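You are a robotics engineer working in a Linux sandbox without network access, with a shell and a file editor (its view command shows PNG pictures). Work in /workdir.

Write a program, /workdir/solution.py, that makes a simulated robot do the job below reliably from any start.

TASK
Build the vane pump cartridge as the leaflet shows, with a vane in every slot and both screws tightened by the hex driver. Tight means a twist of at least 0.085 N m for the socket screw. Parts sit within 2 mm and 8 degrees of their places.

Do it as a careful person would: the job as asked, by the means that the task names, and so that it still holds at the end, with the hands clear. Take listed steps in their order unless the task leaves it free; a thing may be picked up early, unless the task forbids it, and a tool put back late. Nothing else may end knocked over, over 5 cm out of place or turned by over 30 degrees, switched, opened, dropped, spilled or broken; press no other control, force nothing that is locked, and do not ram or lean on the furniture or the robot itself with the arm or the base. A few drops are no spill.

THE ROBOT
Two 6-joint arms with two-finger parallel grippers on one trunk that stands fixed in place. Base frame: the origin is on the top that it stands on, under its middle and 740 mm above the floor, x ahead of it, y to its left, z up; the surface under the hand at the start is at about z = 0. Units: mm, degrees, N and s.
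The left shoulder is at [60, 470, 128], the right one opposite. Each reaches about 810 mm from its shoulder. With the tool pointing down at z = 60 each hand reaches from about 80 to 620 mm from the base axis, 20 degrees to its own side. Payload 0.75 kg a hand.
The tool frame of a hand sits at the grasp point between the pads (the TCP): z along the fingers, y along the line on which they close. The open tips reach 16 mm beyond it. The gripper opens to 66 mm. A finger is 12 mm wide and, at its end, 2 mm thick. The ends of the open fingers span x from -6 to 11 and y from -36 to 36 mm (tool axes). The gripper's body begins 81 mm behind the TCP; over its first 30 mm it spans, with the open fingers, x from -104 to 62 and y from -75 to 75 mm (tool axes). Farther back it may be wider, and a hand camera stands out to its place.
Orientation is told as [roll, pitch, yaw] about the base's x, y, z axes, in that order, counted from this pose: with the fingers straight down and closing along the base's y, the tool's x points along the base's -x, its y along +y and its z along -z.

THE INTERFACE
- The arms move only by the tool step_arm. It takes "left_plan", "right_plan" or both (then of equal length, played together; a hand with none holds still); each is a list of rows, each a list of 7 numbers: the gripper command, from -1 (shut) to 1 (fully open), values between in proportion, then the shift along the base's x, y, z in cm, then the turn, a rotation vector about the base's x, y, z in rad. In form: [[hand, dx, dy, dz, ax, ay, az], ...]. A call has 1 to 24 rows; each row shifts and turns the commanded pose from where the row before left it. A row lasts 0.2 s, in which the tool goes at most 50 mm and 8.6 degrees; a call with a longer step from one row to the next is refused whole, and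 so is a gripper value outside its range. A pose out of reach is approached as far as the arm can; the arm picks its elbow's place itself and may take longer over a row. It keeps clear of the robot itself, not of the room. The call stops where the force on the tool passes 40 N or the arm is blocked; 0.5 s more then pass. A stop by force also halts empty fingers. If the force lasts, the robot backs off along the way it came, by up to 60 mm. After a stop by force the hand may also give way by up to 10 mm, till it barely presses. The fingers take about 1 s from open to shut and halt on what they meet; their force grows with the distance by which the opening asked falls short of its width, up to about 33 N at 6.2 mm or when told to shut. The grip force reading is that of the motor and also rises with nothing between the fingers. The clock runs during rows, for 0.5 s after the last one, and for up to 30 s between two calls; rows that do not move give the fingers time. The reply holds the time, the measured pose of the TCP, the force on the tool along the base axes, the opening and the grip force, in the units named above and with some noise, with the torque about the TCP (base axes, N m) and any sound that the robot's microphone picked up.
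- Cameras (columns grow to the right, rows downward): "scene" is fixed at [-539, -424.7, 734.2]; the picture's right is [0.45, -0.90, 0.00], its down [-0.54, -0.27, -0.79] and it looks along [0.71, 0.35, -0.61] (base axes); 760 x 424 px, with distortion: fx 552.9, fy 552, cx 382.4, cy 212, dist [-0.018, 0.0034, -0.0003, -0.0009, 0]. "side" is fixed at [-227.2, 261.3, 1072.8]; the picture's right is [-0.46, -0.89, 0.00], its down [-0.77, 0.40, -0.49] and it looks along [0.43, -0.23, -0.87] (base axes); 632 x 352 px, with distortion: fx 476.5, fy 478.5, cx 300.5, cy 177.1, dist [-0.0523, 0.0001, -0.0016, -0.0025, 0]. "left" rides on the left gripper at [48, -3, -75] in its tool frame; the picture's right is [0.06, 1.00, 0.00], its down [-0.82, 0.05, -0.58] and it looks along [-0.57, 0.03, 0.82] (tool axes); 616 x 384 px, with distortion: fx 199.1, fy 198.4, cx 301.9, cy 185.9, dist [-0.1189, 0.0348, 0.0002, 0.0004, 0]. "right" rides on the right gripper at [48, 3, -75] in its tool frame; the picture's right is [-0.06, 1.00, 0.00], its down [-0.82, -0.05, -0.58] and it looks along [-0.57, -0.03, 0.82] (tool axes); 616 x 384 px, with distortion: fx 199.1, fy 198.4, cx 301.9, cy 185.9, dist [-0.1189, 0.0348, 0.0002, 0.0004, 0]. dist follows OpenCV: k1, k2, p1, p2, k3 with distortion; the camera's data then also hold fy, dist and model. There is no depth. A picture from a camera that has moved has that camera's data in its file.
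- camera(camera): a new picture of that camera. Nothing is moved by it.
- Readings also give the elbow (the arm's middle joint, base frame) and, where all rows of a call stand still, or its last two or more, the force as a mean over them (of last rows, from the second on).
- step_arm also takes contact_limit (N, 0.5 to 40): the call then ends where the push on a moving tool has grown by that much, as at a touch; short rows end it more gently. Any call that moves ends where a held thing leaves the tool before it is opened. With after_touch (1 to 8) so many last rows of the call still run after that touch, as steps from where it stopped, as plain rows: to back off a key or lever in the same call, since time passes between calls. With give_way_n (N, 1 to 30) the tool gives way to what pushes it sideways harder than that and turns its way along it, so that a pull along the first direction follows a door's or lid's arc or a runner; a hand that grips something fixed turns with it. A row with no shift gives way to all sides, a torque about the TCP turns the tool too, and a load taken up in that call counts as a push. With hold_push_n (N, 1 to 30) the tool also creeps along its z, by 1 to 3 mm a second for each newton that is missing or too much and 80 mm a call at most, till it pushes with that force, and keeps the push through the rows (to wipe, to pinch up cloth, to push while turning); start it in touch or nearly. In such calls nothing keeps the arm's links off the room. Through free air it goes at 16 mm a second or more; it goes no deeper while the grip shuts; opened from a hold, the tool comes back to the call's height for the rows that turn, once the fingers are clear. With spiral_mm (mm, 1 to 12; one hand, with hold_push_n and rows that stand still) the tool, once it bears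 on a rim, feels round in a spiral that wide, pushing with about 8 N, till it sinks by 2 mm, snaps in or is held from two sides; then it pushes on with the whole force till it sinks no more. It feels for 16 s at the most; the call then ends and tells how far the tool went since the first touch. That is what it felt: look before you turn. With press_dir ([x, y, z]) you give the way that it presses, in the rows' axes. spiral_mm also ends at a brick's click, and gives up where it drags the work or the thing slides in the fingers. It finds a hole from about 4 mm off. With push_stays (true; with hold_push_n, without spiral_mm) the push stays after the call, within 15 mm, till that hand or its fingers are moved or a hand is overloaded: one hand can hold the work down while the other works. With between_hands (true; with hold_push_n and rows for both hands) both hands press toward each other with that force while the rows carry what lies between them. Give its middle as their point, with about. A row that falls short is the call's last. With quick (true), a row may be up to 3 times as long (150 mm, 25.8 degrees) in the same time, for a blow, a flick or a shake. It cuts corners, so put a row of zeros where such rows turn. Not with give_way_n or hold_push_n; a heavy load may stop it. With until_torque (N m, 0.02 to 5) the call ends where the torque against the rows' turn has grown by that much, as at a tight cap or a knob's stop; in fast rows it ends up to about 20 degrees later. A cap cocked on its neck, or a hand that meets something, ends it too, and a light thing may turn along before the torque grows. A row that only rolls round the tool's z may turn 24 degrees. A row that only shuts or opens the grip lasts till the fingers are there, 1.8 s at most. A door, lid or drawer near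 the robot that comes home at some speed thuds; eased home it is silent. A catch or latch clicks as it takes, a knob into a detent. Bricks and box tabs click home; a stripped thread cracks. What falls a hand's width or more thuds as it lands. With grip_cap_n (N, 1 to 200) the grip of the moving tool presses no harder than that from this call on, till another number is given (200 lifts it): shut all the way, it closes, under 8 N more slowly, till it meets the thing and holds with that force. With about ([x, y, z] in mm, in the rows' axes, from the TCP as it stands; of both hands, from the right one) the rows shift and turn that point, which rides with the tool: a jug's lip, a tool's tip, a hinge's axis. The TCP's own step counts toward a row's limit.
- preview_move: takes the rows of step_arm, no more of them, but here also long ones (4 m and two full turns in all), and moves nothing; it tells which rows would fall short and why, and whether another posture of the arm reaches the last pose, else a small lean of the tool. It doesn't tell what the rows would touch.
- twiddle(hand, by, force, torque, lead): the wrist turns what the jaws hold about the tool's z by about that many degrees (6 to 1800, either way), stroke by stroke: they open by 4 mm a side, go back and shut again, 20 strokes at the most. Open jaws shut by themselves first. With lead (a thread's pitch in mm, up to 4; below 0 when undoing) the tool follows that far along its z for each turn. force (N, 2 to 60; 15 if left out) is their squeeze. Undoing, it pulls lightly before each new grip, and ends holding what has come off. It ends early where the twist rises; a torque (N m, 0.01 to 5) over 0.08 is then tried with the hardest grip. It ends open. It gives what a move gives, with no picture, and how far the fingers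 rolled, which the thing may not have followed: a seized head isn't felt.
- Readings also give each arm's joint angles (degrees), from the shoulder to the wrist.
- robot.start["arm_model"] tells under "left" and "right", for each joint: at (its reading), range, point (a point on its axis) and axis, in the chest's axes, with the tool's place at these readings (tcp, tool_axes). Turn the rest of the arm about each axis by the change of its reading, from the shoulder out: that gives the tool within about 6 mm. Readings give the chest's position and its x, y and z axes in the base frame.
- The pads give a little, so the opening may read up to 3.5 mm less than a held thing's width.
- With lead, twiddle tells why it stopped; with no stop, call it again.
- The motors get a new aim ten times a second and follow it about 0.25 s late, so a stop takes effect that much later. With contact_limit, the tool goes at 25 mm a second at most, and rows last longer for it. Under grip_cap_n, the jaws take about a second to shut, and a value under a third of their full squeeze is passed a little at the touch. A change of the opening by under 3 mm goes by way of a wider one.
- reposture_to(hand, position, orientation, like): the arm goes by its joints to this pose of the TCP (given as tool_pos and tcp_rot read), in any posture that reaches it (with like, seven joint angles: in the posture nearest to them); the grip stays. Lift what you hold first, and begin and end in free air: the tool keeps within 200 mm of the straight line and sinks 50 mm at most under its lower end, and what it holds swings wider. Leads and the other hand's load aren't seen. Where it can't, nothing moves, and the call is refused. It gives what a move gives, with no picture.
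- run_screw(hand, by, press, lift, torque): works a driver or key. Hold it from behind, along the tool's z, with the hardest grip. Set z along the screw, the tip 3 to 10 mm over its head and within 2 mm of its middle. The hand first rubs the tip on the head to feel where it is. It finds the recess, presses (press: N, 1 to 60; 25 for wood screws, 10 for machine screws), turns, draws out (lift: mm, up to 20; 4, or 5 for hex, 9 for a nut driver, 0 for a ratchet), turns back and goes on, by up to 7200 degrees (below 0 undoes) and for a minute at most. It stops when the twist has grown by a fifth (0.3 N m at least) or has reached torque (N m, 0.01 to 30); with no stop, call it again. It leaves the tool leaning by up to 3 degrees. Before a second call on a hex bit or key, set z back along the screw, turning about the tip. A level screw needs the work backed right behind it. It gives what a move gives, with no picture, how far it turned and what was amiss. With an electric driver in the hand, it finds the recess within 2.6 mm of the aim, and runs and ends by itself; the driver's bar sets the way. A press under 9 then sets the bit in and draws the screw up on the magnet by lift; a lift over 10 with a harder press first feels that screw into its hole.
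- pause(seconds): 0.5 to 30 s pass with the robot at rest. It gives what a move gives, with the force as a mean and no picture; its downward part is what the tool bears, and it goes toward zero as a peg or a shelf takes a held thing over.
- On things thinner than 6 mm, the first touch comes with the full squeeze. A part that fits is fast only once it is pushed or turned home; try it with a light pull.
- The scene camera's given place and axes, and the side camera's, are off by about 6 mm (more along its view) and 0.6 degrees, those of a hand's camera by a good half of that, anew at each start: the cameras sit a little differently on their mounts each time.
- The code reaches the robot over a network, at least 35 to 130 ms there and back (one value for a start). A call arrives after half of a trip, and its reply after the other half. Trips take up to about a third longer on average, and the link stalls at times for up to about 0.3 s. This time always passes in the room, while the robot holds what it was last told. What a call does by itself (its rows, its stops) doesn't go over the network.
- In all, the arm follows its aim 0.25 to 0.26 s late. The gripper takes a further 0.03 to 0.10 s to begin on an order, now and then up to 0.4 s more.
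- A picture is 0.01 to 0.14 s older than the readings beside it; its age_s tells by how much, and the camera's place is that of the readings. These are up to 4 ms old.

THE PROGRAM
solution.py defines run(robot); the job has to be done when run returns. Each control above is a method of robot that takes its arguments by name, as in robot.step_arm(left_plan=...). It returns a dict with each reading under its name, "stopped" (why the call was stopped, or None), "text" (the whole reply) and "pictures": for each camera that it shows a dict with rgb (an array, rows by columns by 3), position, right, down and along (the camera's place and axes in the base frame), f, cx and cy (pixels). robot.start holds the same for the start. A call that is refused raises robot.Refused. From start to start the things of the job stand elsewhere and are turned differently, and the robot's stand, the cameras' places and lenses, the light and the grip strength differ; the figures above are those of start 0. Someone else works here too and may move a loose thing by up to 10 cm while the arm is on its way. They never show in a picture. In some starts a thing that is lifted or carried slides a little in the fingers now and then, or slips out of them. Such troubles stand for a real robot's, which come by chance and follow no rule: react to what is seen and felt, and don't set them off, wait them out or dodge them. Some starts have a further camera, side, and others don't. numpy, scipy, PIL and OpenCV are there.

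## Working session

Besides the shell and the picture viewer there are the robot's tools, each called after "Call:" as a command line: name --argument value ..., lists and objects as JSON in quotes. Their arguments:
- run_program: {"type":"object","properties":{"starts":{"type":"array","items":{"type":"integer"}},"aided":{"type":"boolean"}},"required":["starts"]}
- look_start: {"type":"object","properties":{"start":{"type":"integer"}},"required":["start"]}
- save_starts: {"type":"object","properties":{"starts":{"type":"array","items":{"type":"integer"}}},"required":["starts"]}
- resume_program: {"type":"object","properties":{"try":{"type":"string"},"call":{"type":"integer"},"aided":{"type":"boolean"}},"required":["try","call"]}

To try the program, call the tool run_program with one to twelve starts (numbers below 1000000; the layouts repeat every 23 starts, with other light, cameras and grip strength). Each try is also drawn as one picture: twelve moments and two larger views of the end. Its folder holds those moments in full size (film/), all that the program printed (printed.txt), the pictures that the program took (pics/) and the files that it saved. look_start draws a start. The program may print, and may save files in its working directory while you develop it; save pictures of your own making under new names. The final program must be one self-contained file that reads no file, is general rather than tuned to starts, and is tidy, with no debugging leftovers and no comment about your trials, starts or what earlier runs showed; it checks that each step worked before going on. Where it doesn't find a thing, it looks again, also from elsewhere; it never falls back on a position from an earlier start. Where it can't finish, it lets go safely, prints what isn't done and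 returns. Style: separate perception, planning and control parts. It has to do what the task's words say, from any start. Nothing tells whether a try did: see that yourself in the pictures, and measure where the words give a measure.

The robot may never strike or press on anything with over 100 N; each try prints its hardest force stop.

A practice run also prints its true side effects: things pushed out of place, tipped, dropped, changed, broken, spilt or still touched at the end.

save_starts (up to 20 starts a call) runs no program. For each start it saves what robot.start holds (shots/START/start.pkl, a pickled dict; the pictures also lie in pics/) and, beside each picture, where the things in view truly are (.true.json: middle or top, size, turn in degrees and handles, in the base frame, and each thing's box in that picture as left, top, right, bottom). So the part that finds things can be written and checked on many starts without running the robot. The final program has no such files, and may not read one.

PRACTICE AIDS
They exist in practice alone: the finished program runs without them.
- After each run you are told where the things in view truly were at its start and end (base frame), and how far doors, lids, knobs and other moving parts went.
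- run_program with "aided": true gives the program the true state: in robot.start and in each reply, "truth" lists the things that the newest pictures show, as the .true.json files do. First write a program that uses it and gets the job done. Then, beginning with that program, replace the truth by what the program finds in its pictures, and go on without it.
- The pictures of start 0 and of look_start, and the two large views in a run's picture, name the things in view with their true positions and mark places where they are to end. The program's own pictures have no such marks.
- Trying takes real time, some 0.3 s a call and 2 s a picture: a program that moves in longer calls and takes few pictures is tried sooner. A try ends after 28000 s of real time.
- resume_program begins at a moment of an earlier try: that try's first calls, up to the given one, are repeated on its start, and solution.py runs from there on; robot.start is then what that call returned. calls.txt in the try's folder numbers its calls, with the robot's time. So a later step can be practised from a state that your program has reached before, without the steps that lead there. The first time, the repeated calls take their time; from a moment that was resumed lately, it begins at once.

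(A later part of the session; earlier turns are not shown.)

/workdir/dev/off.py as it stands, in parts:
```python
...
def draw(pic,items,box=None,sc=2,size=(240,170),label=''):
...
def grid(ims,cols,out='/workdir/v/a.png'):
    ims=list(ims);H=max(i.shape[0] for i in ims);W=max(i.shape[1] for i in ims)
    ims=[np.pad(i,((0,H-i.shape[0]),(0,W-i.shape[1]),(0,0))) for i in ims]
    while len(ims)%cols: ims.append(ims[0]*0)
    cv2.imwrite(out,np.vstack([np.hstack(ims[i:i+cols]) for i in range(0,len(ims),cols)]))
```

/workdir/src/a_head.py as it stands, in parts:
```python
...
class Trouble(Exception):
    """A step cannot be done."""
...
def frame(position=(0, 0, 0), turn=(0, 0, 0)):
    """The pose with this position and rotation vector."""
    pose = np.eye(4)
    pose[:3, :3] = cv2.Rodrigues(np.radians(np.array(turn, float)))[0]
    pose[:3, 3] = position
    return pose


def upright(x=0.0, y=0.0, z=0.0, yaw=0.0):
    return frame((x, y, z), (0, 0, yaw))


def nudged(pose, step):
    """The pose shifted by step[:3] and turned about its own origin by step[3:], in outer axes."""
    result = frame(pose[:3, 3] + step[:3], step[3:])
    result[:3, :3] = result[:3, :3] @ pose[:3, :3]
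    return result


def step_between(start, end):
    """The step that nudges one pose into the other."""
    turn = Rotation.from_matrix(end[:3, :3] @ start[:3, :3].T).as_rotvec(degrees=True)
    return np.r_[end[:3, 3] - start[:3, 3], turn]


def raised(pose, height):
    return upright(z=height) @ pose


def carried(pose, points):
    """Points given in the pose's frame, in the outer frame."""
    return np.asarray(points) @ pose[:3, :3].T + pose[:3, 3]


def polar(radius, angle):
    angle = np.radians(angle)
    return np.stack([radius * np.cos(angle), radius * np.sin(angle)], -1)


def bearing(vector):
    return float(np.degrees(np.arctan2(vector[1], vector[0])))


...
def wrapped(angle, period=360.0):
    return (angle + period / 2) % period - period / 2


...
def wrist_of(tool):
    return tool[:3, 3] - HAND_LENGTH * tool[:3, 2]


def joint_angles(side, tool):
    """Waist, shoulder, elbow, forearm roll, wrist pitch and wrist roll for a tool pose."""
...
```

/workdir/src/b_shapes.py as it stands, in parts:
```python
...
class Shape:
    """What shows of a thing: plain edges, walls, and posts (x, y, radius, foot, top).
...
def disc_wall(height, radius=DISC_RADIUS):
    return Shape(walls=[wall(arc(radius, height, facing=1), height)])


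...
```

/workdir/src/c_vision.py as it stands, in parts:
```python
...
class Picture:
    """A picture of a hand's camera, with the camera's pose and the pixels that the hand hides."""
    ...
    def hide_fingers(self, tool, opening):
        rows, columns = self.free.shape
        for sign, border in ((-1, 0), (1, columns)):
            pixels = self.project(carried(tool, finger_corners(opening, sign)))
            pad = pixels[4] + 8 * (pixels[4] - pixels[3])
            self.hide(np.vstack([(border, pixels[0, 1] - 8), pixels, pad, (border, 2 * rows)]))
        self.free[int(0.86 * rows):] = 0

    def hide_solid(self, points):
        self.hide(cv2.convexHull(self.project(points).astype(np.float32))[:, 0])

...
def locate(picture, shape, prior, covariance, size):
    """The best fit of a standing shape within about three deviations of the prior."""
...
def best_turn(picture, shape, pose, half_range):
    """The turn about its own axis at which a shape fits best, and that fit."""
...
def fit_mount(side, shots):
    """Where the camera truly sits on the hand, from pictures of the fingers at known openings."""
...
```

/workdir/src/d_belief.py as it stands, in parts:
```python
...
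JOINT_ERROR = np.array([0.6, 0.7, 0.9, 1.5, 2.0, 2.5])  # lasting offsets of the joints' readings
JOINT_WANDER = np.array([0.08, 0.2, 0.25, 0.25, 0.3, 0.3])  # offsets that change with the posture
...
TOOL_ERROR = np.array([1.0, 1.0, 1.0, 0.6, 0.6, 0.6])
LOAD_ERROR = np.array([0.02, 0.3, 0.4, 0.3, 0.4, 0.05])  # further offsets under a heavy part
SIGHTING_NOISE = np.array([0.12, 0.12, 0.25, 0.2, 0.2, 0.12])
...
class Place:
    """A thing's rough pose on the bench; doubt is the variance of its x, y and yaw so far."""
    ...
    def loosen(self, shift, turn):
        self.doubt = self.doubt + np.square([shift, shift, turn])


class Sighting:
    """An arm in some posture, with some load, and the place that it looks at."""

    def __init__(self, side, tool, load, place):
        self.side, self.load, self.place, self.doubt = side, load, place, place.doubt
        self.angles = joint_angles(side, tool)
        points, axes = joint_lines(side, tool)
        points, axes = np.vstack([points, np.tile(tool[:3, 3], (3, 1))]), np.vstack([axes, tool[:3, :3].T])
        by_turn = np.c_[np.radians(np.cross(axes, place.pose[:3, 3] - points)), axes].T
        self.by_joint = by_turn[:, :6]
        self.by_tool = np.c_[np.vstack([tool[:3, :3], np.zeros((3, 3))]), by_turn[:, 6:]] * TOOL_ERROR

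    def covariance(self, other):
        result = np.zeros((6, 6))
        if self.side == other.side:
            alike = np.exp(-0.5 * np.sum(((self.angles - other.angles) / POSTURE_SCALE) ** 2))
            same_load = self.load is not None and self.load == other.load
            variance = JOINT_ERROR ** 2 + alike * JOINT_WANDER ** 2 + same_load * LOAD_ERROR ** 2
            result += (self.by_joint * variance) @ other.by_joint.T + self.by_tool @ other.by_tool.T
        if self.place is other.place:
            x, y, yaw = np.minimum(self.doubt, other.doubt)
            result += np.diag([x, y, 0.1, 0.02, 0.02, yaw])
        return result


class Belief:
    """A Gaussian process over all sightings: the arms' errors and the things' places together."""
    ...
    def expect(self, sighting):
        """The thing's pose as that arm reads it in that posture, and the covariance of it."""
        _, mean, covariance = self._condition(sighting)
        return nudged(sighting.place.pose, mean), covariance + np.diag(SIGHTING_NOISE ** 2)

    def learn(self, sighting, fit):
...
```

```bash
cd /workdir/src && python3 - <<'E'
s=open('d_belief.py').read()
s=s.replace('''LOAD_ERROR =''','''JOINT_PLAY = np.array([0.04, 0.06, 0.08, 0.22, 0.22, 0.15])  # offsets that change with each long move
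LOAD_ERROR =''')
s=s.replace('''    def __init__(self, side, tool, load, place):
        self.side, self.load, self.place, self.doubt = side, load, place, place.doubt
''','''    def __init__(self, side, tool, load, visit, place):
        self.side, self.load, self.visit = side, load, visit
        self.place, self.doubt = place, place.doubt
''')
s=s.replace('''            variance = JOINT_ERROR ** 2 + alike * JOINT_WANDER ** 2 + same_load * LOAD_ERROR ** 2
''','''            variance = (JOINT_ERROR ** 2 + alike * JOINT_WANDER ** 2 + same_load * LOAD_ERROR ** 2
                        + (self.visit == other.visit) * JOINT_PLAY ** 2)
''')
open('d_belief.py','w').write(s)
E
cat > e_plan.py <<'E'
# ============================================================================
# PLANNING
# Obstacles are upright cylinders (x, y, radius, foot, top).
# ============================================================================

def box_points(xs, ys, zs, step):
    axes = [np.linspace(low, high, 2 + int((high - low) / step)) for low, high in (xs, ys, zs)]
    points = np.array(list(itertools.product(*axes)))
    return points[((points == points[0]) | (points == points[-1])).any(1)]


def cylinder_points(radius, foot, top):
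    return np.vstack([np.c_[polar(radius, np.arange(0, 360, 20)), np.full(18, z)] for z in (foot, top)])


HAND_BODY = np.vstack([box_points((-34, 34), (-75, 75), (-115, -81), 18),
                       box_points((-104, -34), (-25, 25), (-150, -100), 18),
                       box_points((36, 64), (-16, 16), (-100, -66), 18),
                       box_points((-40, 40), (-40, 40), (-240, -130), 30)])
STAND = np.array([(0, 0, 52, 0, 45), (0, 0, 42, 45, 95)]
                 + [(-0.4 * (z - 70), 0, 26, z, z + 30) for z in range(95, 520, 30)]
                 + [(*shoulder[:2], *size) for shoulder in SHOULDERS.values()
                    for size in ((105, 0, 12), (64, 0, 165))])


def hand_points(opening):
    fingers = [(x, sign * (opening / 2 + out), TIP_Z - up)
               for up in (0, 6, 12, 20, 30, 42, 56, 70, 84) for sign in (-1, 1)
               for x in (-1.5 - 0.3 * up, TIP_X, 8.2 + 0.2 * up) for out in (0, 2 + 0.45 * up)]
    return np.vstack([HAND_BODY, fingers])


def clearance(points, obstacles):
    """The least distance between any of the points and any of the obstacles."""
    x, y, radius, foot, top = np.transpose(obstacles)[:, :, None]
    beside = np.hypot(points[:, 0] - x, points[:, 1] - y) - radius
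    return float(np.maximum(beside, np.maximum(points[:, 2] - top, foot - points[:, 2])).min())


def stretch(side, tool):
    """The distance from shoulder to wrist, as a share of the longest possible."""
    return norm(wrist_of(tool) - SHOULDERS[side]) / (UPPER_ARM + FOREARM)


def joint_room(side, tool):
    angles = joint_angles(side, tool)
    return float(np.minimum(angles - JOINT_LOW, JOINT_HIGH - angles).min())


def swing(side, start, end):
    """The turn about the vertical between two tool poses, the way that the wrist can roll."""
    change = joint_angles(side, end) - joint_angles(side, start)
    by_joints = change[0] - change[5]
    return by_joints + wrapped(bearing(end[:, 1]) - bearing(start[:, 1]) - by_joints)


def glide(side, start, end, stride, turn_stride=7.5):
    """Even steps from one tool pose to the other, without the first."""
    yaw = swing(side, start, end)
    step = step_between(start, nudged(end, np.r_[0, 0, 0, 0, 0, -yaw]))
    count = int(max(norm(step[:3]) / stride, (abs(yaw) + norm(step[3:])) / turn_stride)) + 1
    return [nudged(nudged(start, step * share), np.r_[0, 0, 0, 0, 0, yaw * share])
            for share in np.arange(1, count + 1) / count]


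class Planner:
    """Judges poses and finds ways among the obstacles.

    Beyond the span of the parts along x, room is left for a leaflet that leans away.
    """

    def __init__(self, obstacles, span):
        self.obstacles = np.vstack([STAND, np.reshape(obstacles, (-1, 5))])
        self.span = span

    def room(self, tool, body):
        points = carried(tool, body)
        lean = 0.45 * points[:, 2] + 1000 * (points[:, 2] > 285)
        to_ends = np.minimum(points[:, 0] - self.span[0], self.span[1] - points[:, 0]) + lean
        return min(clearance(points, self.obstacles), float(to_ends.min()))

    def cost(self, side, tool, body):
        """How awkward it is to work at a pose and to rise from it; 100 or more is not to be tried."""
        above = raised(tool, 45)
        if stretch(side, above) > 0.985 or min(joint_room(side, tool), joint_room(side, above)) < 8:
            return 1000.0
        room = min(self.room(tool, body), self.room(above, body))
        body_room = min(self.room(tool, HAND_BODY), self.room(above, HAND_BODY))
        return (100 * (room < 1) + max(0.0, 8 - room) + 0.04 * max(0.0, 32 - body_room) ** 2
                + 200 * max(0.0, stretch(side, tool) - 0.88))

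    def way(self, side, start, end, body):
        """Poses to pass: up, across (round an obstacle if need be), and down at the end."""
        low = max(start[2, 3], end[2, 3])
        across = np.r_[polar(1, bearing(end[:, 3] - start[:, 3]) + 90), 0]
        options = sorted(itertools.product((0, 15, 30, 45, 60, 90, 120, 160), (0, 60, -60, 130, -130)),
                         key=lambda option: option[0] + 0.3 * abs(option[1]))
        best_room, best = -np.inf, None
        for rise, detour in options:
            first, last = (raised(pose, low + rise - pose[2, 3]) for pose in (start, end))
            straight = [first] + glide(side, first, last, 25)
            middle = [frame(detour * across) @ straight[len(straight) // 2]] if detour else []
            corners = [self._in_reach(side, pose) for pose in (first, *middle, last)]
            passed = [pose for a, b in zip(corners, corners[1:]) for pose in glide(side, a, b, 25, 15)]
            room = min(self.room(pose, body) for pose in corners[:1] + passed)
            if room > best_room + 2:
                best_room, best = room, corners + [end]
            if room >= 20:
                break
        return best

    @staticmethod
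    def _in_reach(side, tool):
        inward = polar(3, bearing(SHOULDERS[side] - tool[:3, 3]))
        while stretch(side, tool) > 0.985:
            tool = upright(*inward) @ tool
        return tool


E
cat > f_control.py <<'E'
# ============================================================================
# CONTROL
# ============================================================================

FULL_OPENING = 66.0


class Link:
    """The robot and its newest readings."""

    def __init__(self, robot):
        self.robot, self.readings = robot, dict(robot.start)

    def call(self, control, **arguments):
        reply = getattr(self.robot, control)(**arguments)
        self.readings.update(reply)
        return reply


class Arm:
    """One arm. aim is the commanded pose, tool the pose that the readings give."""

    def __init__(self, link, side):
        self.link, self.side = link, side
        self.aim, self.asked_opening = self.tool, FULL_OPENING
        self.mount = CAMERA_MOUNTS[side]
        self.visit = 0  # counts the long moves
        self.held = None

    def reading(self, name):
        return self.link.readings[f"{self.side}_{name}"]

    @property
    def tool(self):
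        turn = Rotation.from_euler("xyz", self.reading("tcp_rot"), degrees=True)
        return frame(self.reading("tool_pos"), turn.as_rotvec(degrees=True)) @ DOWN

    @property
    def opening(self):
        return float(self.reading("grip_width"))

    def shoot(self):
        return self.link.call("camera", camera=self.side)["pictures"][self.side]

    def play(self, aims, **options):
        """Plays one row for each aim; tells whether all of them ran."""
        for first in range(0, len(aims), 24):
            rows = []
            for aim in aims[first:first + 24]:
                step, self.aim = step_between(self.aim, aim), aim
                grip = 2 * self.asked_opening / FULL_OPENING - 1
                rows.append(np.r_[grip, step[:3] / 10, np.radians(step[3:])].tolist())
            reply = self.link.call("step_arm", **{f"{self.side}_plan": rows}, **options)
            if reply["stopped"] or any("out of reach" in key for key in reply):
                self.aim = self.tool
                return False
        return True

    def grip(self, opening):
        self.asked_opening = min(opening, FULL_OPENING)
        self.play([self.aim])

    def follow(self, corners):
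        """Moves through the corners, slowing at each."""
        aims = [self.aim]
        for corner in corners:
            if norm(step_between(aims[-1], corner)) > 0.5:
                aims += glide(self.side, aims[-1], corner, 30) + [corner]
        self.visit += 1
        return self.play(aims[1:])

    def rise(self, height, stride=10, **options):
        """Shifts the aim straight up, or down."""
        return self.play(glide(self.side, self.aim, raised(self.aim, height), stride), **options)

    def settle(self, goal, slack=0.5, tries=7):
        """Brings the reading to the goal; tells whether it got there.

        Friction makes small corrections stick, so each one is a fresh descent from above.
        """
        for attempt in range(tries + 1):
            miss = step_between(self.tool, goal)
            allowed = slack * (1 + 0.12 * attempt)
            if norm(miss[:2]) < allowed and abs(miss[2]) < 1 + allowed and norm(miss[3:]) < 0.5 + allowed:
                return True
            if attempt < tries:
                gain = 1.0 if attempt == 0 else np.where(abs(miss) > 1.5, 0.9, 0.6)
                aim = nudged(self.aim, gain * miss)
                self.play(glide(self.side, self.aim, raised(aim, 20), 30)
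                          + [raised(aim, height) for height in (12, 6, 0, 0)])
        return False


E
cat > g_job.py <<'E'
# ============================================================================
# THE JOB
# ============================================================================
SIZES = {"port plate": 42, "cam ring": 42, "top plate": 42, "rotor": 24, "vane block": 90, "screw block": 105}
BODIES = {"pin": cylinder_points(4, 0, 40), "vane": cylinder_points(5.5, 0, 20), "screw": cylinder_points(5, 0, 42),
          "rotor": cylinder_points(24, 0, 20), "cam ring": cylinder_points(42.7, 0, 20), "port plate": cylinder_points(42.7, 0, 14),
          "top plate": np.vstack([cylinder_points(42.7, 0, 10),cylinder_points(18, 10, 23)]), "hex driver": cylinder_points(3, 0, 62)}


def grip_pose(tip_height, yaw, x=0.0):
    return upright(x, 0, tip_height, yaw) @ DOWN @ frame((-TIP_X, 0, -TIP_Z))


@dataclass
class Held:
    name: str
    pose: np.ndarray
    width: float


class Job:
    def __init__(self, robot):
        self.link = Link(robot)
        self.arms = {side: Arm(self.link, side) for side in SHOULDERS}
        self.belief = Belief()
        self.places = {}
        self.stock = {"pin": list(PIN_SOCKETS), "screw": list(SCREW_SOCKETS), "vane": list(VANE_SOCKETS), "hex driver": [DRIVER_SOCKET]}
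        self.built = []
        self.spin = 0.0

    def has(self, name):
        return [pose for n, pose in self.built if n == name]

    def shape(self, name):
        shape = SHAPES[name]
        if name == "port plate":
            base = upright(z=PORT_HEIGHT)
            if self.has("top plate"):
                return (TOP_FACE + disc_wall(10)).at(upright(z=RING_TOP)) + Shape([arc(42, z, facing=1) for z in (0, 14)])
            if self.has("cam ring"):
                shape = (RING_FACE + disc_wall(20, 41.9)).at(base)
            foot = RING_TOP if self.has("cam ring") else PORT_HEIGHT
            for pose in self.has("pin"):
                shape += Shape([arc(3.07, 44, pose[:2, 3])], posts=[(*pose[:2, 3], 4, foot, 43)])
            if self.has("rotor"):
                shape += ROTOR_BORE.at(base)
        for kind in {"vane block": ["vane"], "screw block": ["pin", "screw", "hex driver"]}.get(name, []):
            for pose in self.stock[kind]:
                shape += SHAPES[kind].at(pose)
        return shape

    def planner(self, skip=None):
        obstacles = []
        for name, place in self.places.items():
            if name == "screw block":
                local = [(x, 0, 24, 0, 18) for x in range(-85, 86, 34)] + [(85, 0, 9, 0, 34)]
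                local += [(*p[:2, 3], 5, 0, 46) for p in self.stock["pin"] + self.stock["screw"]]
                if name == skip: local = []
                local += [(*p[:2, 3], 13, 0, 138) for p in self.stock["hex driver"]]
            elif name == skip:
                local = [(*p[:2, 3], 4, 0, 44) for p in self.has("pin")] if name == "port plate" and not self.has("top plate") else []
            elif name == "vane block":
                local = [(*p[:2, 3], 18, 0, 24) for p in VANE_SOCKETS]
            else:
                local = [(0, 0, SIZES[name], 0, (57 if self.has("top plate") else 44) if name == "port plate" else 23)]
            obstacles += Shape(drums=local).at(place.pose).drums
        xs = [p.pose[0, 3] for p in self.places.values()] + [o[0] for o in obstacles]
        return Planner(obstacles, (min(xs + [0]) - 60, max(xs + [260]) + 60))

    def sighting(self, arm, name, tool):
        load = arm.held.name if arm.held and arm.held.name in SIZES else None
        return Sighting(arm.side, tool, load, arm.visit, self.places[name])

    def goal(self, arm, name, local):
        tool = self.places[name].pose @ local
        for _ in range(2):
            tool = self.belief.expect(self.sighting(arm, name, tool))[0] @ local
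        return tool

    def body(self, arm):
        points = hand_points(arm.asked_opening if not arm.held else arm.opening)
        return np.vstack([points, carried(arm.held.pose, BODIES[arm.held.name])]) if arm.held else points

    def travel(self, arm, goal):
        way = self.planner().way(arm.side, arm.tool, goal, self.body(arm))
        arm.follow([raised(p, 4 + 50 * max(0, stretch(arm.side, p) - 0.7)) for p in way])

    def picture(self, arm):
        picture = Picture(arm.shoot(), arm.tool @ arm.mount)
        picture.hide_fingers(arm.tool, arm.opening)
        if arm.held:
            picture.hide_solid(carried(arm.tool @ arm.held.pose, BODIES[arm.held.name]))
        return picture

    def look(self, arm, name):
        picture = self.picture(arm)
        sighting = self.sighting(arm, name, arm.tool)
        prior, covariance = self.belief.expect(sighting)
        fit = locate(picture, self.shape(name), prior, 2 * covariance, SIZES[name])
        items = [(self.shape(name), fit.pose)]
        if fit.share > 0.45:
            self.belief.learn(sighting, fit)
        print("  look", name, fit.hits, fit.shown, step_between(prior, fit.pose), np.sqrt(np.diag(covariance)))
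        if name == "port plate" and self.has("rotor") and not self.has("top plate"):
            turn, f2 = best_turn(picture, ROTOR_SLOTS, fit.pose @ upright(z=PORT_HEIGHT, yaw=self.spin), 16)
            self.spin += turn
            items.append((ROTOR_SLOTS, f2.pose))
            print("  spin", round(self.spin, 1), f2.hits, f2.shown)
        note(picture, items, arm)
        return fit

    def aim_at(self, arm, name, local):
        self.places[name].loosen(0.7, 0.7)
        for _ in range(3):
            arm.settle(self.goal(arm, name, local), 2.0, 3)
            self.look(arm, name)
            miss = step_between(arm.tool, self.goal(arm, name, local))
            if norm(miss[:3]) < 6 and norm(miss[3:]) < 3:
                break

    def choose(self, arm, name, locals_, opening, extra=None):
        planner, body = self.planner(name), hand_points(opening)
        tools = [self.places[name].pose @ local for local in locals_]
        costs = [planner.cost(arm.side, tool, body) + 0.01 * abs(swing(arm.side, arm.tool, tool))
                 + 0.005 * abs(joint_angles(arm.side, tool)[5]) for tool in tools]
        costs = np.array(costs) + (0 if extra is None else extra)
        print(" choose", name, np.round(costs).astype(int).tolist())
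        return int(np.argmin(costs))

    def pick(self, arm, kind, source, socket, grips, opening, depth, out, extra=None):
        print("PICK", kind)
        local = socket @ grips[self.choose(arm, source, [socket @ g for g in grips], opening, extra)]
        arm.asked_opening = max(opening, 50)
        self.travel(arm, self.goal(arm, source, raised(local, depth + 14)))
        self.aim_at(arm, source, raised(local, depth + 10))
        arm.asked_opening = opening
        arm.settle(self.goal(arm, source, raised(local, depth + 4)), 1.0, 3)
        goal = self.goal(arm, source, local)
        arm.settle(goal, 0.6)
        before = arm.tool
        arm.grip(0)
        pose = inv(arm.tool) @ goal @ inv(local) @ socket
        print("  gripped", arm.opening, arm.reading("grip_force"), "moved", step_between(before, arm.tool), "held", step_between(inv(local) @ socket, pose))
        step = step_between(inv(local) @ socket, pose) * (1, 0, 1, 0, 1, 0)
        arm.held = Held(kind, nudged(inv(local) @ socket, step), arm.opening)
        arm.rise(out + 22, 6)
        print("  lifted", arm.opening, arm.tool[:3, 3] - before[:3, 3])
        if kind == source:
            del self.places[source]

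    def insert(self, arm, seats, engage, depth, opening, extra=None, aside=0, target="port plate"):
        kind = arm.held.name
        print("INSERT", kind)
        seat = seats[self.choose(arm, target, [raised(s, engage - depth) @ inv(arm.held.pose) for s in seats], opening, extra)]
        def local(height): return raised(seat, engage + height) @ inv(arm.held.pose)
        if aside:
            self.travel(arm, self.goal(arm, target, local(24) @ frame((-aside, 0, 0))))
            self.aim_at(arm, target, local(20) @ frame((-aside, 0, 0)))
            arm.settle(self.goal(arm, target, local(16)), 2.0, 3)
        else:
            self.travel(arm, self.goal(arm, target, local(16)))
        self.aim_at(arm, target, local(10))
        for attempt in range(4):
            goal = self.goal(arm, target, local(3))
            arm.settle(goal, 0.45)
            print("  above", step_between(goal, arm.tool), arm.reading("contact_force"))
            pushed = 0
            for _ in range(10):
                sunk = goal[2, 3] - 3 - arm.tool[2, 3]
                if sunk > depth - 1.5 or pushed - sunk - 3 > 8:
                    break
                stride = min(depth - sunk, 6 if sunk < 3 else 10)
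                arm.rise(-stride, 3); pushed += stride
                print("   down", round(pushed,1), step_between(goal, arm.tool), arm.reading("contact_force"), arm.opening)
            if sunk > 3:
                break
            self.look(arm, target)
            arm.rise(pushed + 15)
            self.aim_at(arm, target, local(10))
        else:
            raise Trouble("no insertion")
        note(self.picture(arm), [], arm)
        arm.grip(opening)
        arm.held = None
        self.built.append((kind, seat))
        arm.rise(45)
        arm.grip(66)
        self.places[target].loosen(1.5, 2)
        self.look(arm, target)

    def near(self, name):
        return min(self.arms.values(), key=lambda arm: norm(SHOULDERS[arm.side] - self.places[name].pose[:3, 3]))

    def park(self, arm):
        goal = upright(250, 0.93 * SHOULDERS[arm.side][1], 220) @ DOWN
        if norm(goal[:3, 3] - arm.tool[:3, 3]) > 40:
            arm.follow([raised(arm.tool, 220 - arm.tool[2, 3]) if stretch(arm.side, raised(arm.tool, 220 - arm.tool[2, 3])) < .97 else Planner._in_reach(arm.side, raised(arm.tool, 220 - arm.tool[2, 3])), goal])

    def use(self, name):
        arm = self.near(name)
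        for other in self.arms.values():
            if other is not arm:
                self.park(other)
        return arm

    def calibrate(self):
        for arm in self.arms.values():
            self.park(arm)
            shots = [(self.link.robot.start["pictures"][arm.side], arm.opening)]
            arm.grip(20)
            shots.append((arm.shoot(), arm.opening))
            arm.mount = fit_mount(arm.side, shots)
            print(arm.side, step_between(CAMERA_MOUNTS[arm.side], arm.mount))

    def pin(self, i):
        arm = self.use("screw block")
        self.pick(arm, "pin", "screw block", self.stock["pin"][0], [grip_pose(26, a) for a in range(0, 360, 30)], 22, 14, 14)
        self.stock["pin"].pop(0)
        yaws = np.arange(0, 360, 20)
        seats = [upright(*PIN_HOLES[i], 4, a) for a in yaws]
        extra = np.array([norm(carried(s @ inv(arm.held.pose), (40, 0, 0))[:2]) / 25 for s in seats])
        self.insert(arm, seats, 10, 10, 22, extra)

    def rotor(self):
        arm = self.use("rotor")
        self.pick(arm, "rotor", "rotor", np.eye(4), [grip_pose(8, a + 18) for a in SLOT_ANGLES], 62, 12, 0)
        self.insert(arm, [upright(0, 0, 14, a) for a in SLOT_ANGLES], 18, 18, 58, aside=40)

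    def ring(self):
        arm = self.use("cam ring")
        self.pick(arm, "cam ring", "cam ring", np.eye(4), [upright(yaw=a) @ grip_pose(5, b, 34.5) for a in (0, 180) for b in (90, 270)], 30, 15, 0)
        self.insert(arm, [upright(0, 0, 14, a) for a in (0, 180)], 30, 13, 24, aside=60)

    def vane(self, i):
        arm = self.use("vane block")
        self.pick(arm, "vane", "vane block", self.stock["vane"][0], [grip_pose(12, a) for a in (0, 180)], 16, 8, 6)
        self.stock["vane"].pop(0)
        seats = [upright(yaw=self.spin + SLOT_ANGLES[i]) @ upright(19, 0, 14, a) for a in (0, 180)]
        extra = np.array([norm(carried(s @ inv(arm.held.pose), (40, 0, 0))[:2]) / 25 for s in seats])
        self.insert(arm, seats, 20, 10, 12, extra)

    def top(self):
        arm = self.use("top plate")
        self.pick(arm, "top plate", "top plate", np.eye(4), [grip_pose(13, a) for a in range(0, 360, 30)], 52, 10, 0)
        self.insert(arm, [upright(0, 0, 34, a) for a in (0, 180)], 10, 10, 50, aside=60)

    def screw(self, i):
        arm = self.use("screw block")
        self.pick(arm, "screw", "screw block", self.stock["screw"][0], [grip_pose(33, a) for a in range(0, 360, 15)], 24, 9, 14)
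        self.stock["screw"].pop(0)
        seats = [upright(*SCREW_HOLES[i], 14, a) for a in range(0, 360, 20)]
        extra = np.array([norm(carried(s @ inv(arm.held.pose), (40, 0, 0))[:2]) / 25 for s in seats])
        self.insert(arm, seats, 30, 29, 18, extra)

    def steps(self):
        return ([(self.calibrate,), (self.pin, 0), (self.pin, 1), (self.rotor,), (self.ring,)] + [(self.vane, i) for i in range(10)]
                + [(self.top,), (self.screw, 0), (self.screw, 1)])


E
cat > z_dev.py <<'E'
import pickle, base64, traceback, zlib, time
np.set_printoptions(suppress=True, precision=2, linewidth=200)
LOG = []; NOTES = []
class Rec:
    def __init__(s, r): s.r = r; s.start = r.start; s.Refused = r.Refused; s.n = 0
    def __getattr__(s, name):
        def f(**k):
            r = getattr(s.r, name)(**k); s.n += 1
            LOG.append((s.n, name, k, r))
            bad = [r.get('stopped')] + [v for a, v in r.items() if 'out of reach' in a]
            if any(bad): print('   !!', s.n, name, bad)
            return r
        return f
def note(picture, items, arm):
    NOTES.append(dict(n=REC.n, side=arm.side, camera=picture.camera, free=np.packbits(picture.free), tool=arm.tool, opening=arm.opening,
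        held=arm.held and dict(vars(arm.held)), items=[(vars(s), p) for s, p in items]))
class PK(pickle.Pickler):
    def persistent_id(s, o):
        if isinstance(o, Rec): return 'robot'
        if isinstance(o, type) and globals().get(o.__name__) is o: return o.__name__
class UP(pickle.Unpickler):
    def persistent_load(s, i): return REC if i == 'robot' else globals()[i]
def dumps(o):
    import io; b = io.BytesIO(); PK(b).dump(o); return b.getvalue()
def run(robot):
    global REC
    import io
    REC = Rec(robot); first = 0
    if STATE:
        job, first, REC.n = UP(io.BytesIO(zlib.decompress(base64.b64decode(STATE)))).load()
    else:
        job = Job(REC)
        for n, (x, y, a) in LAYOUT.items(): job.places[n] = Place(upright(x, y, 0, a), np.array([3., 3, 3]) ** 2)
    try:
        for i, (f, *a) in enumerate(job.steps()):
            if i < first: continue
            if i >= LAST: break
            print('== step', i, f.__name__, a, 'call', REC.n, 't', job.link.readings['t'])
            f(*a)
            for k in ('pictures', 'truth', 'text'): job.link.readings.pop(k, None)
            open('state%02d.bin' % (i + 1), 'wb').write(zlib.compress(dumps((job, i + 1, REC.n))))
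        print('== end call', REC.n, 't', job.link.readings['t'])
        EXTRA(job)
    except Exception: print(traceback.format_exc())
    pickle.dump((LOG, NOTES), open('log.pkl', 'wb'))
def EXTRA(job): pass
E
cat > ../mk.py <<'E'
import sys,glob,base64
o=dict(a.split('=') for a in sys.argv[1:])
s=''.join(open(f).read() for f in sorted(glob.glob('/workdir/src/[a-y]_*.py')))
if 'final' not in o:
    s+=open('/workdir/src/z_dev.py').read()
    s+='LAST=%s\n'%o.get('last',99)
    s+='LAYOUT={"port plate":(130,37,-100),"cam ring":(246,-66,-98),"rotor":(79,187,-2),"top plate":(181,172,-164),"vane block":(64,-163.5,-125),"screw block":(217.4,-264,-87)}\n'
    s+='STATE=%r\n'%(base64.b64encode(open(o['state'],'rb').read()).decode() if 'state' in o else None)
    if 'extra' in o: s+=open(o['extra']).read()
open('/workdir/solution.py','w').write(s.rstrip()+'\n')
compile(s,'s','exec')
E
cat > ../dev/show.py <<'E'
exec(open('/workdir/dev/off.py').read())
def load(run):
    LOG,NOTES=pickle.load(open(glob.glob(f'/workdir/runs/{run}*/log.pkl')[0],'rb'));R={e[0]:e for e in LOG}
    for n in NOTES:
        p=Picture(R[n['n']][3]['pictures'][n['side']],n['camera']);p.free=np.unpackbits(n['free']).reshape(p.free.shape);n['pic']=p
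        n['items']=[(Shape(**s),q) for s,q in n['items']];n['truth']=R[n['n']][3].get('truth')
    return LOG,NOTES
if __name__=='__main__':
    o=dict(a.split('=') for a in sys.argv[2:]);LOG,N=load(sys.argv[1])
    lo,hi=map(int,o.get('r','0,99999').split(','));N=[n for n in N if lo<=n['n']<=hi]
    if 'n' in o: N=[n for n in N if str(n['n']) in o['n'].split(',')]
    box=tuple(map(int,o.get('box','185,20,425,220').split(',')))
    grid([draw(n['pic'],n['items'] if 'raw' not in o else [],box,float(o.get('sc',1.5)),label=str(n['n'])) for n in N[:int(o.get('max',16))]],int(o.get('cols',4)))
E
cd .. && python3 mk.py last=4
```

```text
(no output)
```

Call:
run_program --starts '[0]' --aided true

```text
start 0: the program ran to its end; ended at 120 s after 78 calls; force stops 0; side effects: none; picture: runs/009_start0/film.png
truly, at the start (base frame, mm): port plate middle [130.0, 37.0, 16.0], turned -100.0 degrees; cam ring middle [246.0, -66.0, 10.0], turned -98.0 degrees; slotted rotor middle [79.0, 187.0, 10.0], turned -2.0 degrees; top plate middle [181.0, 172.0, 12.0], turned -164.0 degrees; vane middle [86.0, -96.0, 14.0], turned -35.0 degrees; vane middle [67.0, -124.0, 14.0], turned -35.0 degrees; vane middle [47.0, -151.0, 14.0], turned -35.0 degrees; vane middle [27.0, -179.0, 14.0], turned -35.0 degrees; vane middle [8.0, -207.0, 14.0], turned -35.0 degrees; vane middle [120.0, -120.0, 14.0], turned -35.0 degrees; vane middle [101.0, -148.0, 14.0], turned -35.0 degrees; vane middle [81.0, -176.0, 14.0], turned -35.0 degrees; vane middle [62.0, -203.0, 14.0], turned -35.0 degrees; vane middle [42.0, -231.0, 14.0], turned -35.0 degrees; locating pin middle [213.0, -179.0, 24.0], turned -87.0 degrees; locating pin middle [215.0, -217.0, 24.0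], turned -87.0 degrees
truly, at the end (base frame, mm): port plate middle [130.0, 37.0, 16.0], turned -100.0 degrees; cam ring middle [246.0, -66.0, 10.0], turned -98.0 degrees; slotted rotor middle [129.0, 37.0, 24.0], turned 7.0 degrees; top plate middle [181.0, 172.0, 12.0], turned -164.0 degrees; vane middle [86.0, -96.0, 14.0], turned -35.0 degrees; vane middle [67.0, -124.0, 14.0], turned -35.0 degrees; vane middle [47.0, -151.0, 14.0], turned -35.0 degrees; vane middle [27.0, -179.0, 14.0], turned -35.0 degrees; vane middle [8.0, -207.0, 14.0], turned -35.0 degrees; vane middle [120.0, -120.0, 14.0], turned -35.0 degrees; vane middle [101.0, -148.0, 14.0], turned -35.0 degrees; vane middle [81.0, -176.0, 14.0], turned -35.0 degrees; vane middle [62.0, -203.0, 14.0], turned -35.0 degrees; vane middle [42.0, -231.0, 14.0], turned -35.0 degrees; locating pin middle [149.0, 10.0, 24.0], turned -140.0 degrees; locating pin middle [110.0, 65.0, 24.0], turned 60.0 degrees
 -4.  25. ]
INSERT pin
 choose port plate [2, 2, 2, 3, 3, 4, 4, 4, 5, 8, 7, 5, 5, 1005, 1003, 2, 1, 1]
  look port plate 235 240 [ 1.89 -0.52  0.03  0.01  0.45 -1.31] [6.14 5.16 3.34 0.92 0.81 3.56]
  above [-0.05 -0.66 -0.9  -0.29  0.13  0.06] [0.6, 2.5, 3.5]
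   down 6 [ 0.05  0.34 -4.6   0.05  0.02  0.06] [0.4, 2.6, 5.4] 6.6
   down 12 [  0.05   0.54 -11.2    0.13   0.08   0.06] [0.3, 2.4, 3.9] 6.6
   down 13.8 [  0.05   0.54 -12.3    0.05   0.02   0.06] [-0.6, 0.4, 3.7] 6.6
  look port plate 240 253 [ 0.23  0.09 -0.19 -0.06 -0.02  0.19] [1.53 1.54 0.49 0.33 0.34 2.01]
== step 2 pin [1] call 31 t 44.9
PICK pin
 choose screw block [16, 1, 1, 1, 1, 1, 2, 2, 3, 3, 3, 1002]
  look screw block 118 126 [-1.25 -4.31 -0.12 -0.14  0.22  0.77] [1.98 1.97 0.91 0.43 0.4  0.78]
  gripped 6.6 33.0 moved [-0.2  -0.5  -0.8  -0.13  0.18  0.2 ] held [-0.18  0.84 -1.58 -0.18 -0.13 -0.01]
  lifted 6.6 [-3.3 -4.4 26.5]
INSERT pin
 choose port plate [9, 9, 10, 12, 12, 10, 9, 9, 8, 9, 9, 16, 23, 27, 15, 1006, 9, 9]
  look port plate 220 243 [-0.7  -1.47  0.06  0.01  0.68 -0.11] [3.18 3.45 2.63 0.83 0.76 0.86]
  above [ 0.13  0.35  1.39  0.13 -0.09  0.15] [0.4, 4.4, 4.2]
   down 6 [ 0.13  0.95 -2.71  0.26 -0.13  0.15] [0.9, 2.6, 4.2] 6.6
   down 12 [ 0.23  0.75 -9.21  0.13 -0.09  0.05] [0.1, 2.3, 4.5] 6.6
   down 15.8 [  0.23   0.55 -12.81   0.21  -0.04   0.05] [0.0, 2.6, 7.4] 6.6
  look port plate 251 288 [ 0.3   0.35  0.04 -0.03 -0.13 -0.26] [1.54 1.57 0.57 0.33 0.33 2.01]
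== step 3 rotor [] call 53 t 78.9
PICK rotor
 choose rotor [1, 1, 1002, 3, 3, 2, 1, 1, 1, 1]
  look rotor 184 199 [-4.38 -4.75 -0.4  -0.63  2.25  1.  ] [ 6.91 11.78  5.38  2.44  1.38  4.18]
  gripped 45.8 32.7 moved [ 0.    0.4  -0.8  -0.03 -0.09 -0.2 ] held [-0.11  0.06 -0.92 -0.02  0.02  0.26]
  lifted 45.8 [-0.7  6.5 12.1]
INSERT rotor
 choose port plate [11, 4, 4, 1, 112, 11, 1002, 6, 12, 129]
  look port plate 196 213 [ 0.11  0.68  2.99 -0.09 -1.13  0.89] [5.2  5.64 4.11 1.07 0.74 2.44]
  look port plate 120 129 [ 0.03 -0.24  0.25  0.14 -0.16 -0.35] [0.86 1.24 0.69 0.34 0.33 0.74]
  above [-0.14 -0.2   0.24 -0.32 -0.1   0.05] [1.0, -1.2, 3.2]
   down 6 [-0.24 -0.3  -5.76 -0.32 -0.1   0.05] [-0.3, -1.9, 2.3] 45.8
   down 12 [  0.96  -0.4  -11.06  -0.52  -0.07   0.16] [0.2, -1.5, 3.1] 45.8
   down 21.9 [  1.06  -0.2  -22.06  -0.53  -0.17   0.26] [0.5, -0.8, 3.5] 45.8
  look port plate 198 229 [ 1.2  -0.71  2.51 -0.55 -0.15  0.08] [1.98 2.96 2.04 0.54 0.37 2.02]
  spin -0.6 126 160
== end call 78 t 119.9
```

```bash
cd /workdir && python3 dev/show.py 009 && python3 mk.py state=runs/009_start0/state04.bin last=8
```

```text
(no output)
```

View /workdir/v/a.png

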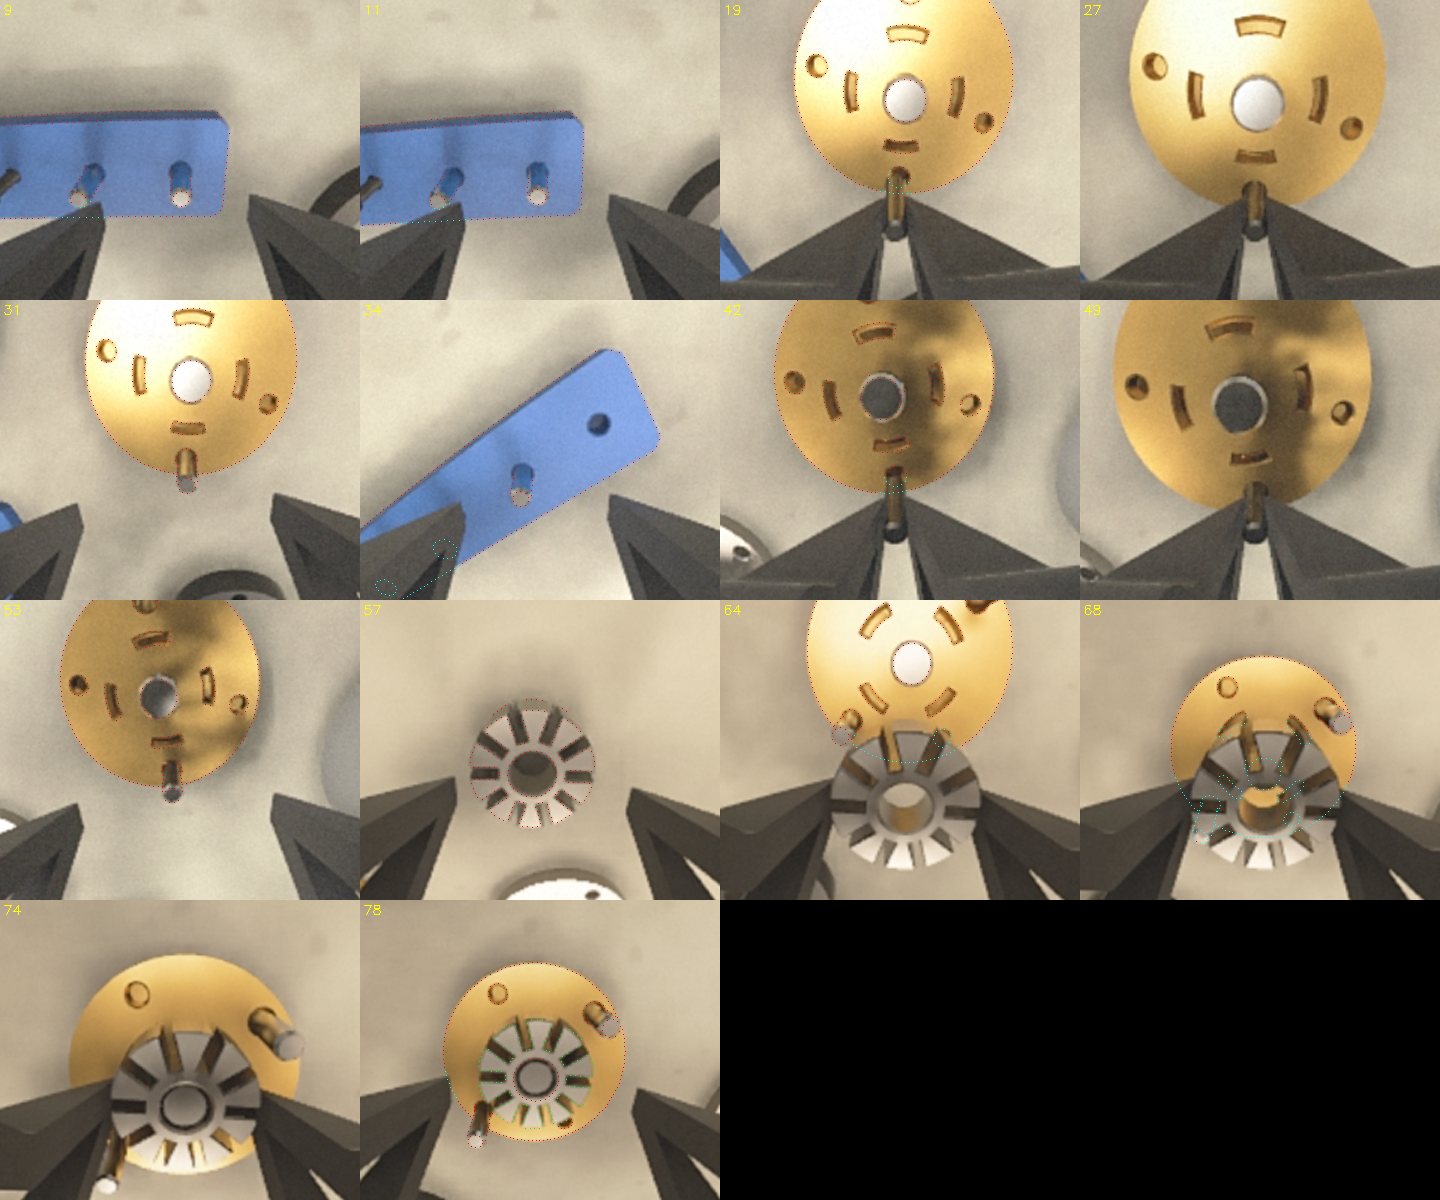

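Call:
resume_program --try "009_start0" --call 78 --aided true

```text
start 0: the program ran to its end; ended at 268 s after 99 calls; force stops 0; side effects: wv vane0 is still touched; picture: runs/010_start0/film.png
truly, at the start (base frame, mm): port plate middle [130.0, 37.0, 16.0], turned -100.0 degrees; cam ring middle [246.0, -66.0, 10.0], turned -98.0 degrees; slotted rotor middle [79.0, 187.0, 10.0], turned -2.0 degrees; top plate middle [181.0, 172.0, 12.0], turned -164.0 degrees; vane middle [86.0, -96.0, 14.0], turned -35.0 degrees; vane middle [67.0, -124.0, 14.0], turned -35.0 degrees; vane middle [47.0, -151.0, 14.0], turned -35.0 degrees; vane middle [27.0, -179.0, 14.0], turned -35.0 degrees; vane middle [8.0, -207.0, 14.0], turned -35.0 degrees; vane middle [120.0, -120.0, 14.0], turned -35.0 degrees; vane middle [101.0, -148.0, 14.0], turned -35.0 degrees; vane middle [81.0, -176.0, 14.0], turned -35.0 degrees; vane middle [62.0, -203.0, 14.0], turned -35.0 degrees; vane middle [42.0, -231.0, 14.0], turned -35.0 degrees; locating pin middle [213.0, -179.0, 24.0], turned -87.0 degrees; locating pin middle [215.0, -217.0, 24.0], turned -87.0 degrees
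truly, at the end (base frame, mm): port plate middle [130.0, 38.0, 16.0], turned -100.0 degrees; cam ring middle [133.0, 32.0, 43.0], turned 80.0 degrees; slotted rotor middle [129.0, 38.0, 24.0], turned 7.0 degrees; top plate middle [181.0, 172.0, 12.0], turned -164.0 degrees; vane middle [131.0, 16.0, 57.0], turned 68.0 degrees; vane middle [66.0, -129.0, 14.0], turned -35.0 degrees; vane middle [46.0, -156.0, 14.0], turned -35.0 degrees; vane middle [26.0, -184.0, 14.0], turned -35.0 degrees; vane middle [7.0, -212.0, 14.0], turned -35.0 degrees; vane middle [120.0, -125.0, 14.0], turned -35.0 degrees; vane middle [100.0, -153.0, 14.0], turned -35.0 degrees; vane middle [80.0, -180.0, 14.0], turned -35.0 degrees; vane middle [61.0, -208.0, 14.0], turned -35.0 degrees; vane middle [41.0, -236.0, 14.0], turned -35.0 degrees; locating pin middle [151.0, 7.0, 25.0], turned -143.0 degrees; locating pin middle [110.0, 64.0, 24.0], turned 62.0 degrees
.35  0.07 -0.01  0.31]
  lifted 1.8 [-0.9 -5.  14.6]
INSERT vane
 choose port plate [1004, 4]
  look port plate 66 168 [ 1.08 -2.13 -0.71 -0.2   0.08 -2.29] [2.43 2.76 1.38 0.45 0.39 2.27]
  spin -1.2 15 36
  above [ 0.07  0.48 -1.4  -0.05  0.01 -0.42] [1.9, 6.8, 3.3]
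   down 6 [ 0.27  0.68 -3.    0.17  0.03 -0.42] [1.9, 7.9, 8.4] 1.8
   down 12 [ 0.27  1.08 -3.2   0.67 -0.07 -0.42] [2.0, 7.3, 15.8] 1.8
  look port plate 60 150 [ 9.76 -4.38  1.26  0.06 -0.82  4.62] [2.4  2.74 1.38 0.45 0.39 2.27]
  spin 0.8 13 30
  look port plate 74 165 [ 9.9  -3.32  1.68  0.13 -0.56 -1.93] [2.54 2.86 1.38 0.45 0.39 2.38]
  spin 2.6 12 42
  above [ 0.87  0.08  0.2  -0.05  0.01 -0.02] [1.4, 5.8, 3.0]
   down 6 [ 0.87 -0.12 -3.1   0.23 -0.1  -0.02] [0.6, 6.6, 7.5] 1.8
   down 12 [ 0.77  1.48 -3.3   0.63 -0.16 -0.02] [0.6, 6.3, 16.2] 1.8
  look port plate 63 160 [ 7.94 -4.68  2.41  0.09 -0.61 -4.78] [2.5  2.83 1.38 0.45 0.39 2.38]
  spin 13.5 10 29
  look port plate 75 157 [ 9.77 -2.98  2.04  0.36 -0.53 -2.68] [2.62 2.94 1.39 0.45 0.39 2.48]
  spin 4.8 12 29
  look port plate 83 170 [-0.16  0.09 -0.95 -0.02 -0.15  0.24] [0.27 0.27 0.51 0.33 0.33 0.32]
  spin 6.4 14 38
  above [-0.54  0.14  0.34 -0.1  -0.02  0.1 ] [1.0, 3.2, 3.6]
   down 6 [-0.44  0.54 -3.16  0.12 -0.01  0.1 ] [-0.3, 2.7, 4.8] 1.8
   down 12 [-0.34  1.34 -4.36  0.44 -0.04  0.1 ] [0.5, 8.4, 14.7] 1.8
   down 18 [ 0.06  2.74 -4.66  1.25 -0.19  0.1 ] [1.9, 4.7, 19.8] 1.8
  look port plate 69 165 [ 0.2   0.17  0.19  0.3  -0.03  0.16] [0.25 0.3  0.46 0.3  0.32 0.26]
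  spin 14.7 7 28
  look port plate 82 172 [-0.3  -0.17 -0.46  0.08  0.02  0.1 ] [0.74 0.73 0.4  0.29 0.32 0.74]
  spin 2.2 22 51
  above [ 0.33  0.25 -0.67 -0.3   0.06  0.05] [-0.1, 6.1, 3.4]
   down 6 [ 0.13 -0.15 -4.17 -0.07  0.07 -0.05] [1.0, 3.4, 5.7] 1.8
   down 12 [ 0.53  1.25 -4.17  0.42 -0.05 -0.05] [1.3, 8.1, 14.7] 1.8
   down 18 [ 0.53  2.75 -4.47  1.05 -0.11 -0.05] [1.2, 4.7, 18.6] 1.8
  look port plate 67 165 [-0.18 -0.08  0.07  0.36 -0.1  -0.02] [0.28 0.32 0.42 0.28 0.3  0.36]
  spin 13.2 12 31
  look port plate 68 171 [-0.3  -0.11 -0.07  0.12 -0.09  0.06] [0.75 0.74 0.37 0.28 0.3  0.78]
  spin 2.9 14 37
Traceback (most recent call last):
  File "solution.py", line 1126, in run
    f(*a)
    ~^^^^
  File "solution.py", line 1068, in vane
    self.insert(arm, seats, 20, 10, 12, extra)
    ~~~~~~~~~~~^^^^^^^^^^^^^^^^^^^^^^^^^^^^^^^
  File "solution.py", line 1009, in insert
    raise Trouble("no insertion")
<run_path>.Trouble: no insertion
```

```bash
cd /workdir && head -32 runs/010_start0/printed.txt; python3 dev/show.py 010 max=8 box=145,0,465,240 sc=1.1
```

```text
== step 4 ring [] call 78 t 119.9
PICK cam ring
 choose cam ring [3, 2, 2, 14]
  look cam ring 181 266 [ 0.22  0.85 -0.56 -0.17 -0.01 -0.62] [4.1  4.25 2.   0.63 0.54 3.21]
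  gripped 15.6 33.0 moved [-0.6  -1.   -2.   -0.37  0.17 -0.19] held [ 0.48 -1.   -1.64  0.24 -0.03 -0.08]
  lifted 15.6 [-3.4 -7.5  1.2]
INSERT cam ring
 choose port plate [9, 7]
  look port plate 76 90 [-1.38 -0.82  0.6   0.04 -0.45  0.94] [2.74 4.11 3.7  0.75 0.51 1.06]
  spin -1.6 65 95
  look port plate 26 28 [ 1.34  0.08  0.29 -0.02 -0.03 -0.03] [0.81 1.18 0.67 0.31 0.33 0.78]
  spin -16.6 0 0
  above [ 0.16 -0.47  0.85  0.15 -0.01 -0.06] [-0.2, 1.8, 0.4]
   down 6 [ 0.46  0.33 -4.05  0.46  0.03 -0.16] [0.2, 0.7, 1.8] 15.6
   down 12 [ 0.46  1.73 -6.45  0.97  0.03 -0.18] [0.1, 2.0, 4.0] 15.6
   down 21.5 [  0.56   2.63 -10.65   1.28   0.06  -0.28] [-1.6, -5.0, 10.0] 15.6
  look port plate 93 276 [-0.65 -1.1   2.61  0.21  0.22  5.12] [1.89 2.33 1.13 0.38 0.33 2.15]
  spin -10.1 33 138
== step 5 vane [0] call 106 t 168.6
PICK vane
 choose vane block [3, 28]
  look vane block 182 191 [-0.87  0.56 -0.11 -0.24 -0.03 -0.66] [3.72 4.03 1.27 0.52 0.4  3.16]
  gripped 1.8 32.6 moved [-0.4  0.3 -0.3  0.2  0.1  0.5] held [-0.59  0.26 -0.35  0.07 -0.01  0.31]
  lifted 1.8 [-0.9 -5.  14.6]
INSERT vane
 choose port plate [1004, 4]
  look port plate 66 168 [ 1.08 -2.13 -0.71 -0.2   0.08 -2.29] [2.43 2.76 1.38 0.45 0.39 2.27]
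  spin -1.2 15 36
  above [ 0.07  0.48 -1.4  -0.05  0.01 -0.42] [1.9, 6.8, 3.3]
   down 6 [ 0.27  0.68 -3.    0.17  0.03 -0.42] [1.9, 7.9, 8.4] 1.8
   down 12 [ 0.27  1.08 -3.2   0.67 -0.07 -0.42] [2.0, 7.3, 15.8] 1.8
  look port plate 60 150 [ 9.76 -4.38  1.26  0.06 -0.82  4.62] [2.4  2.74 1.38 0.45 0.39 2.27]
```

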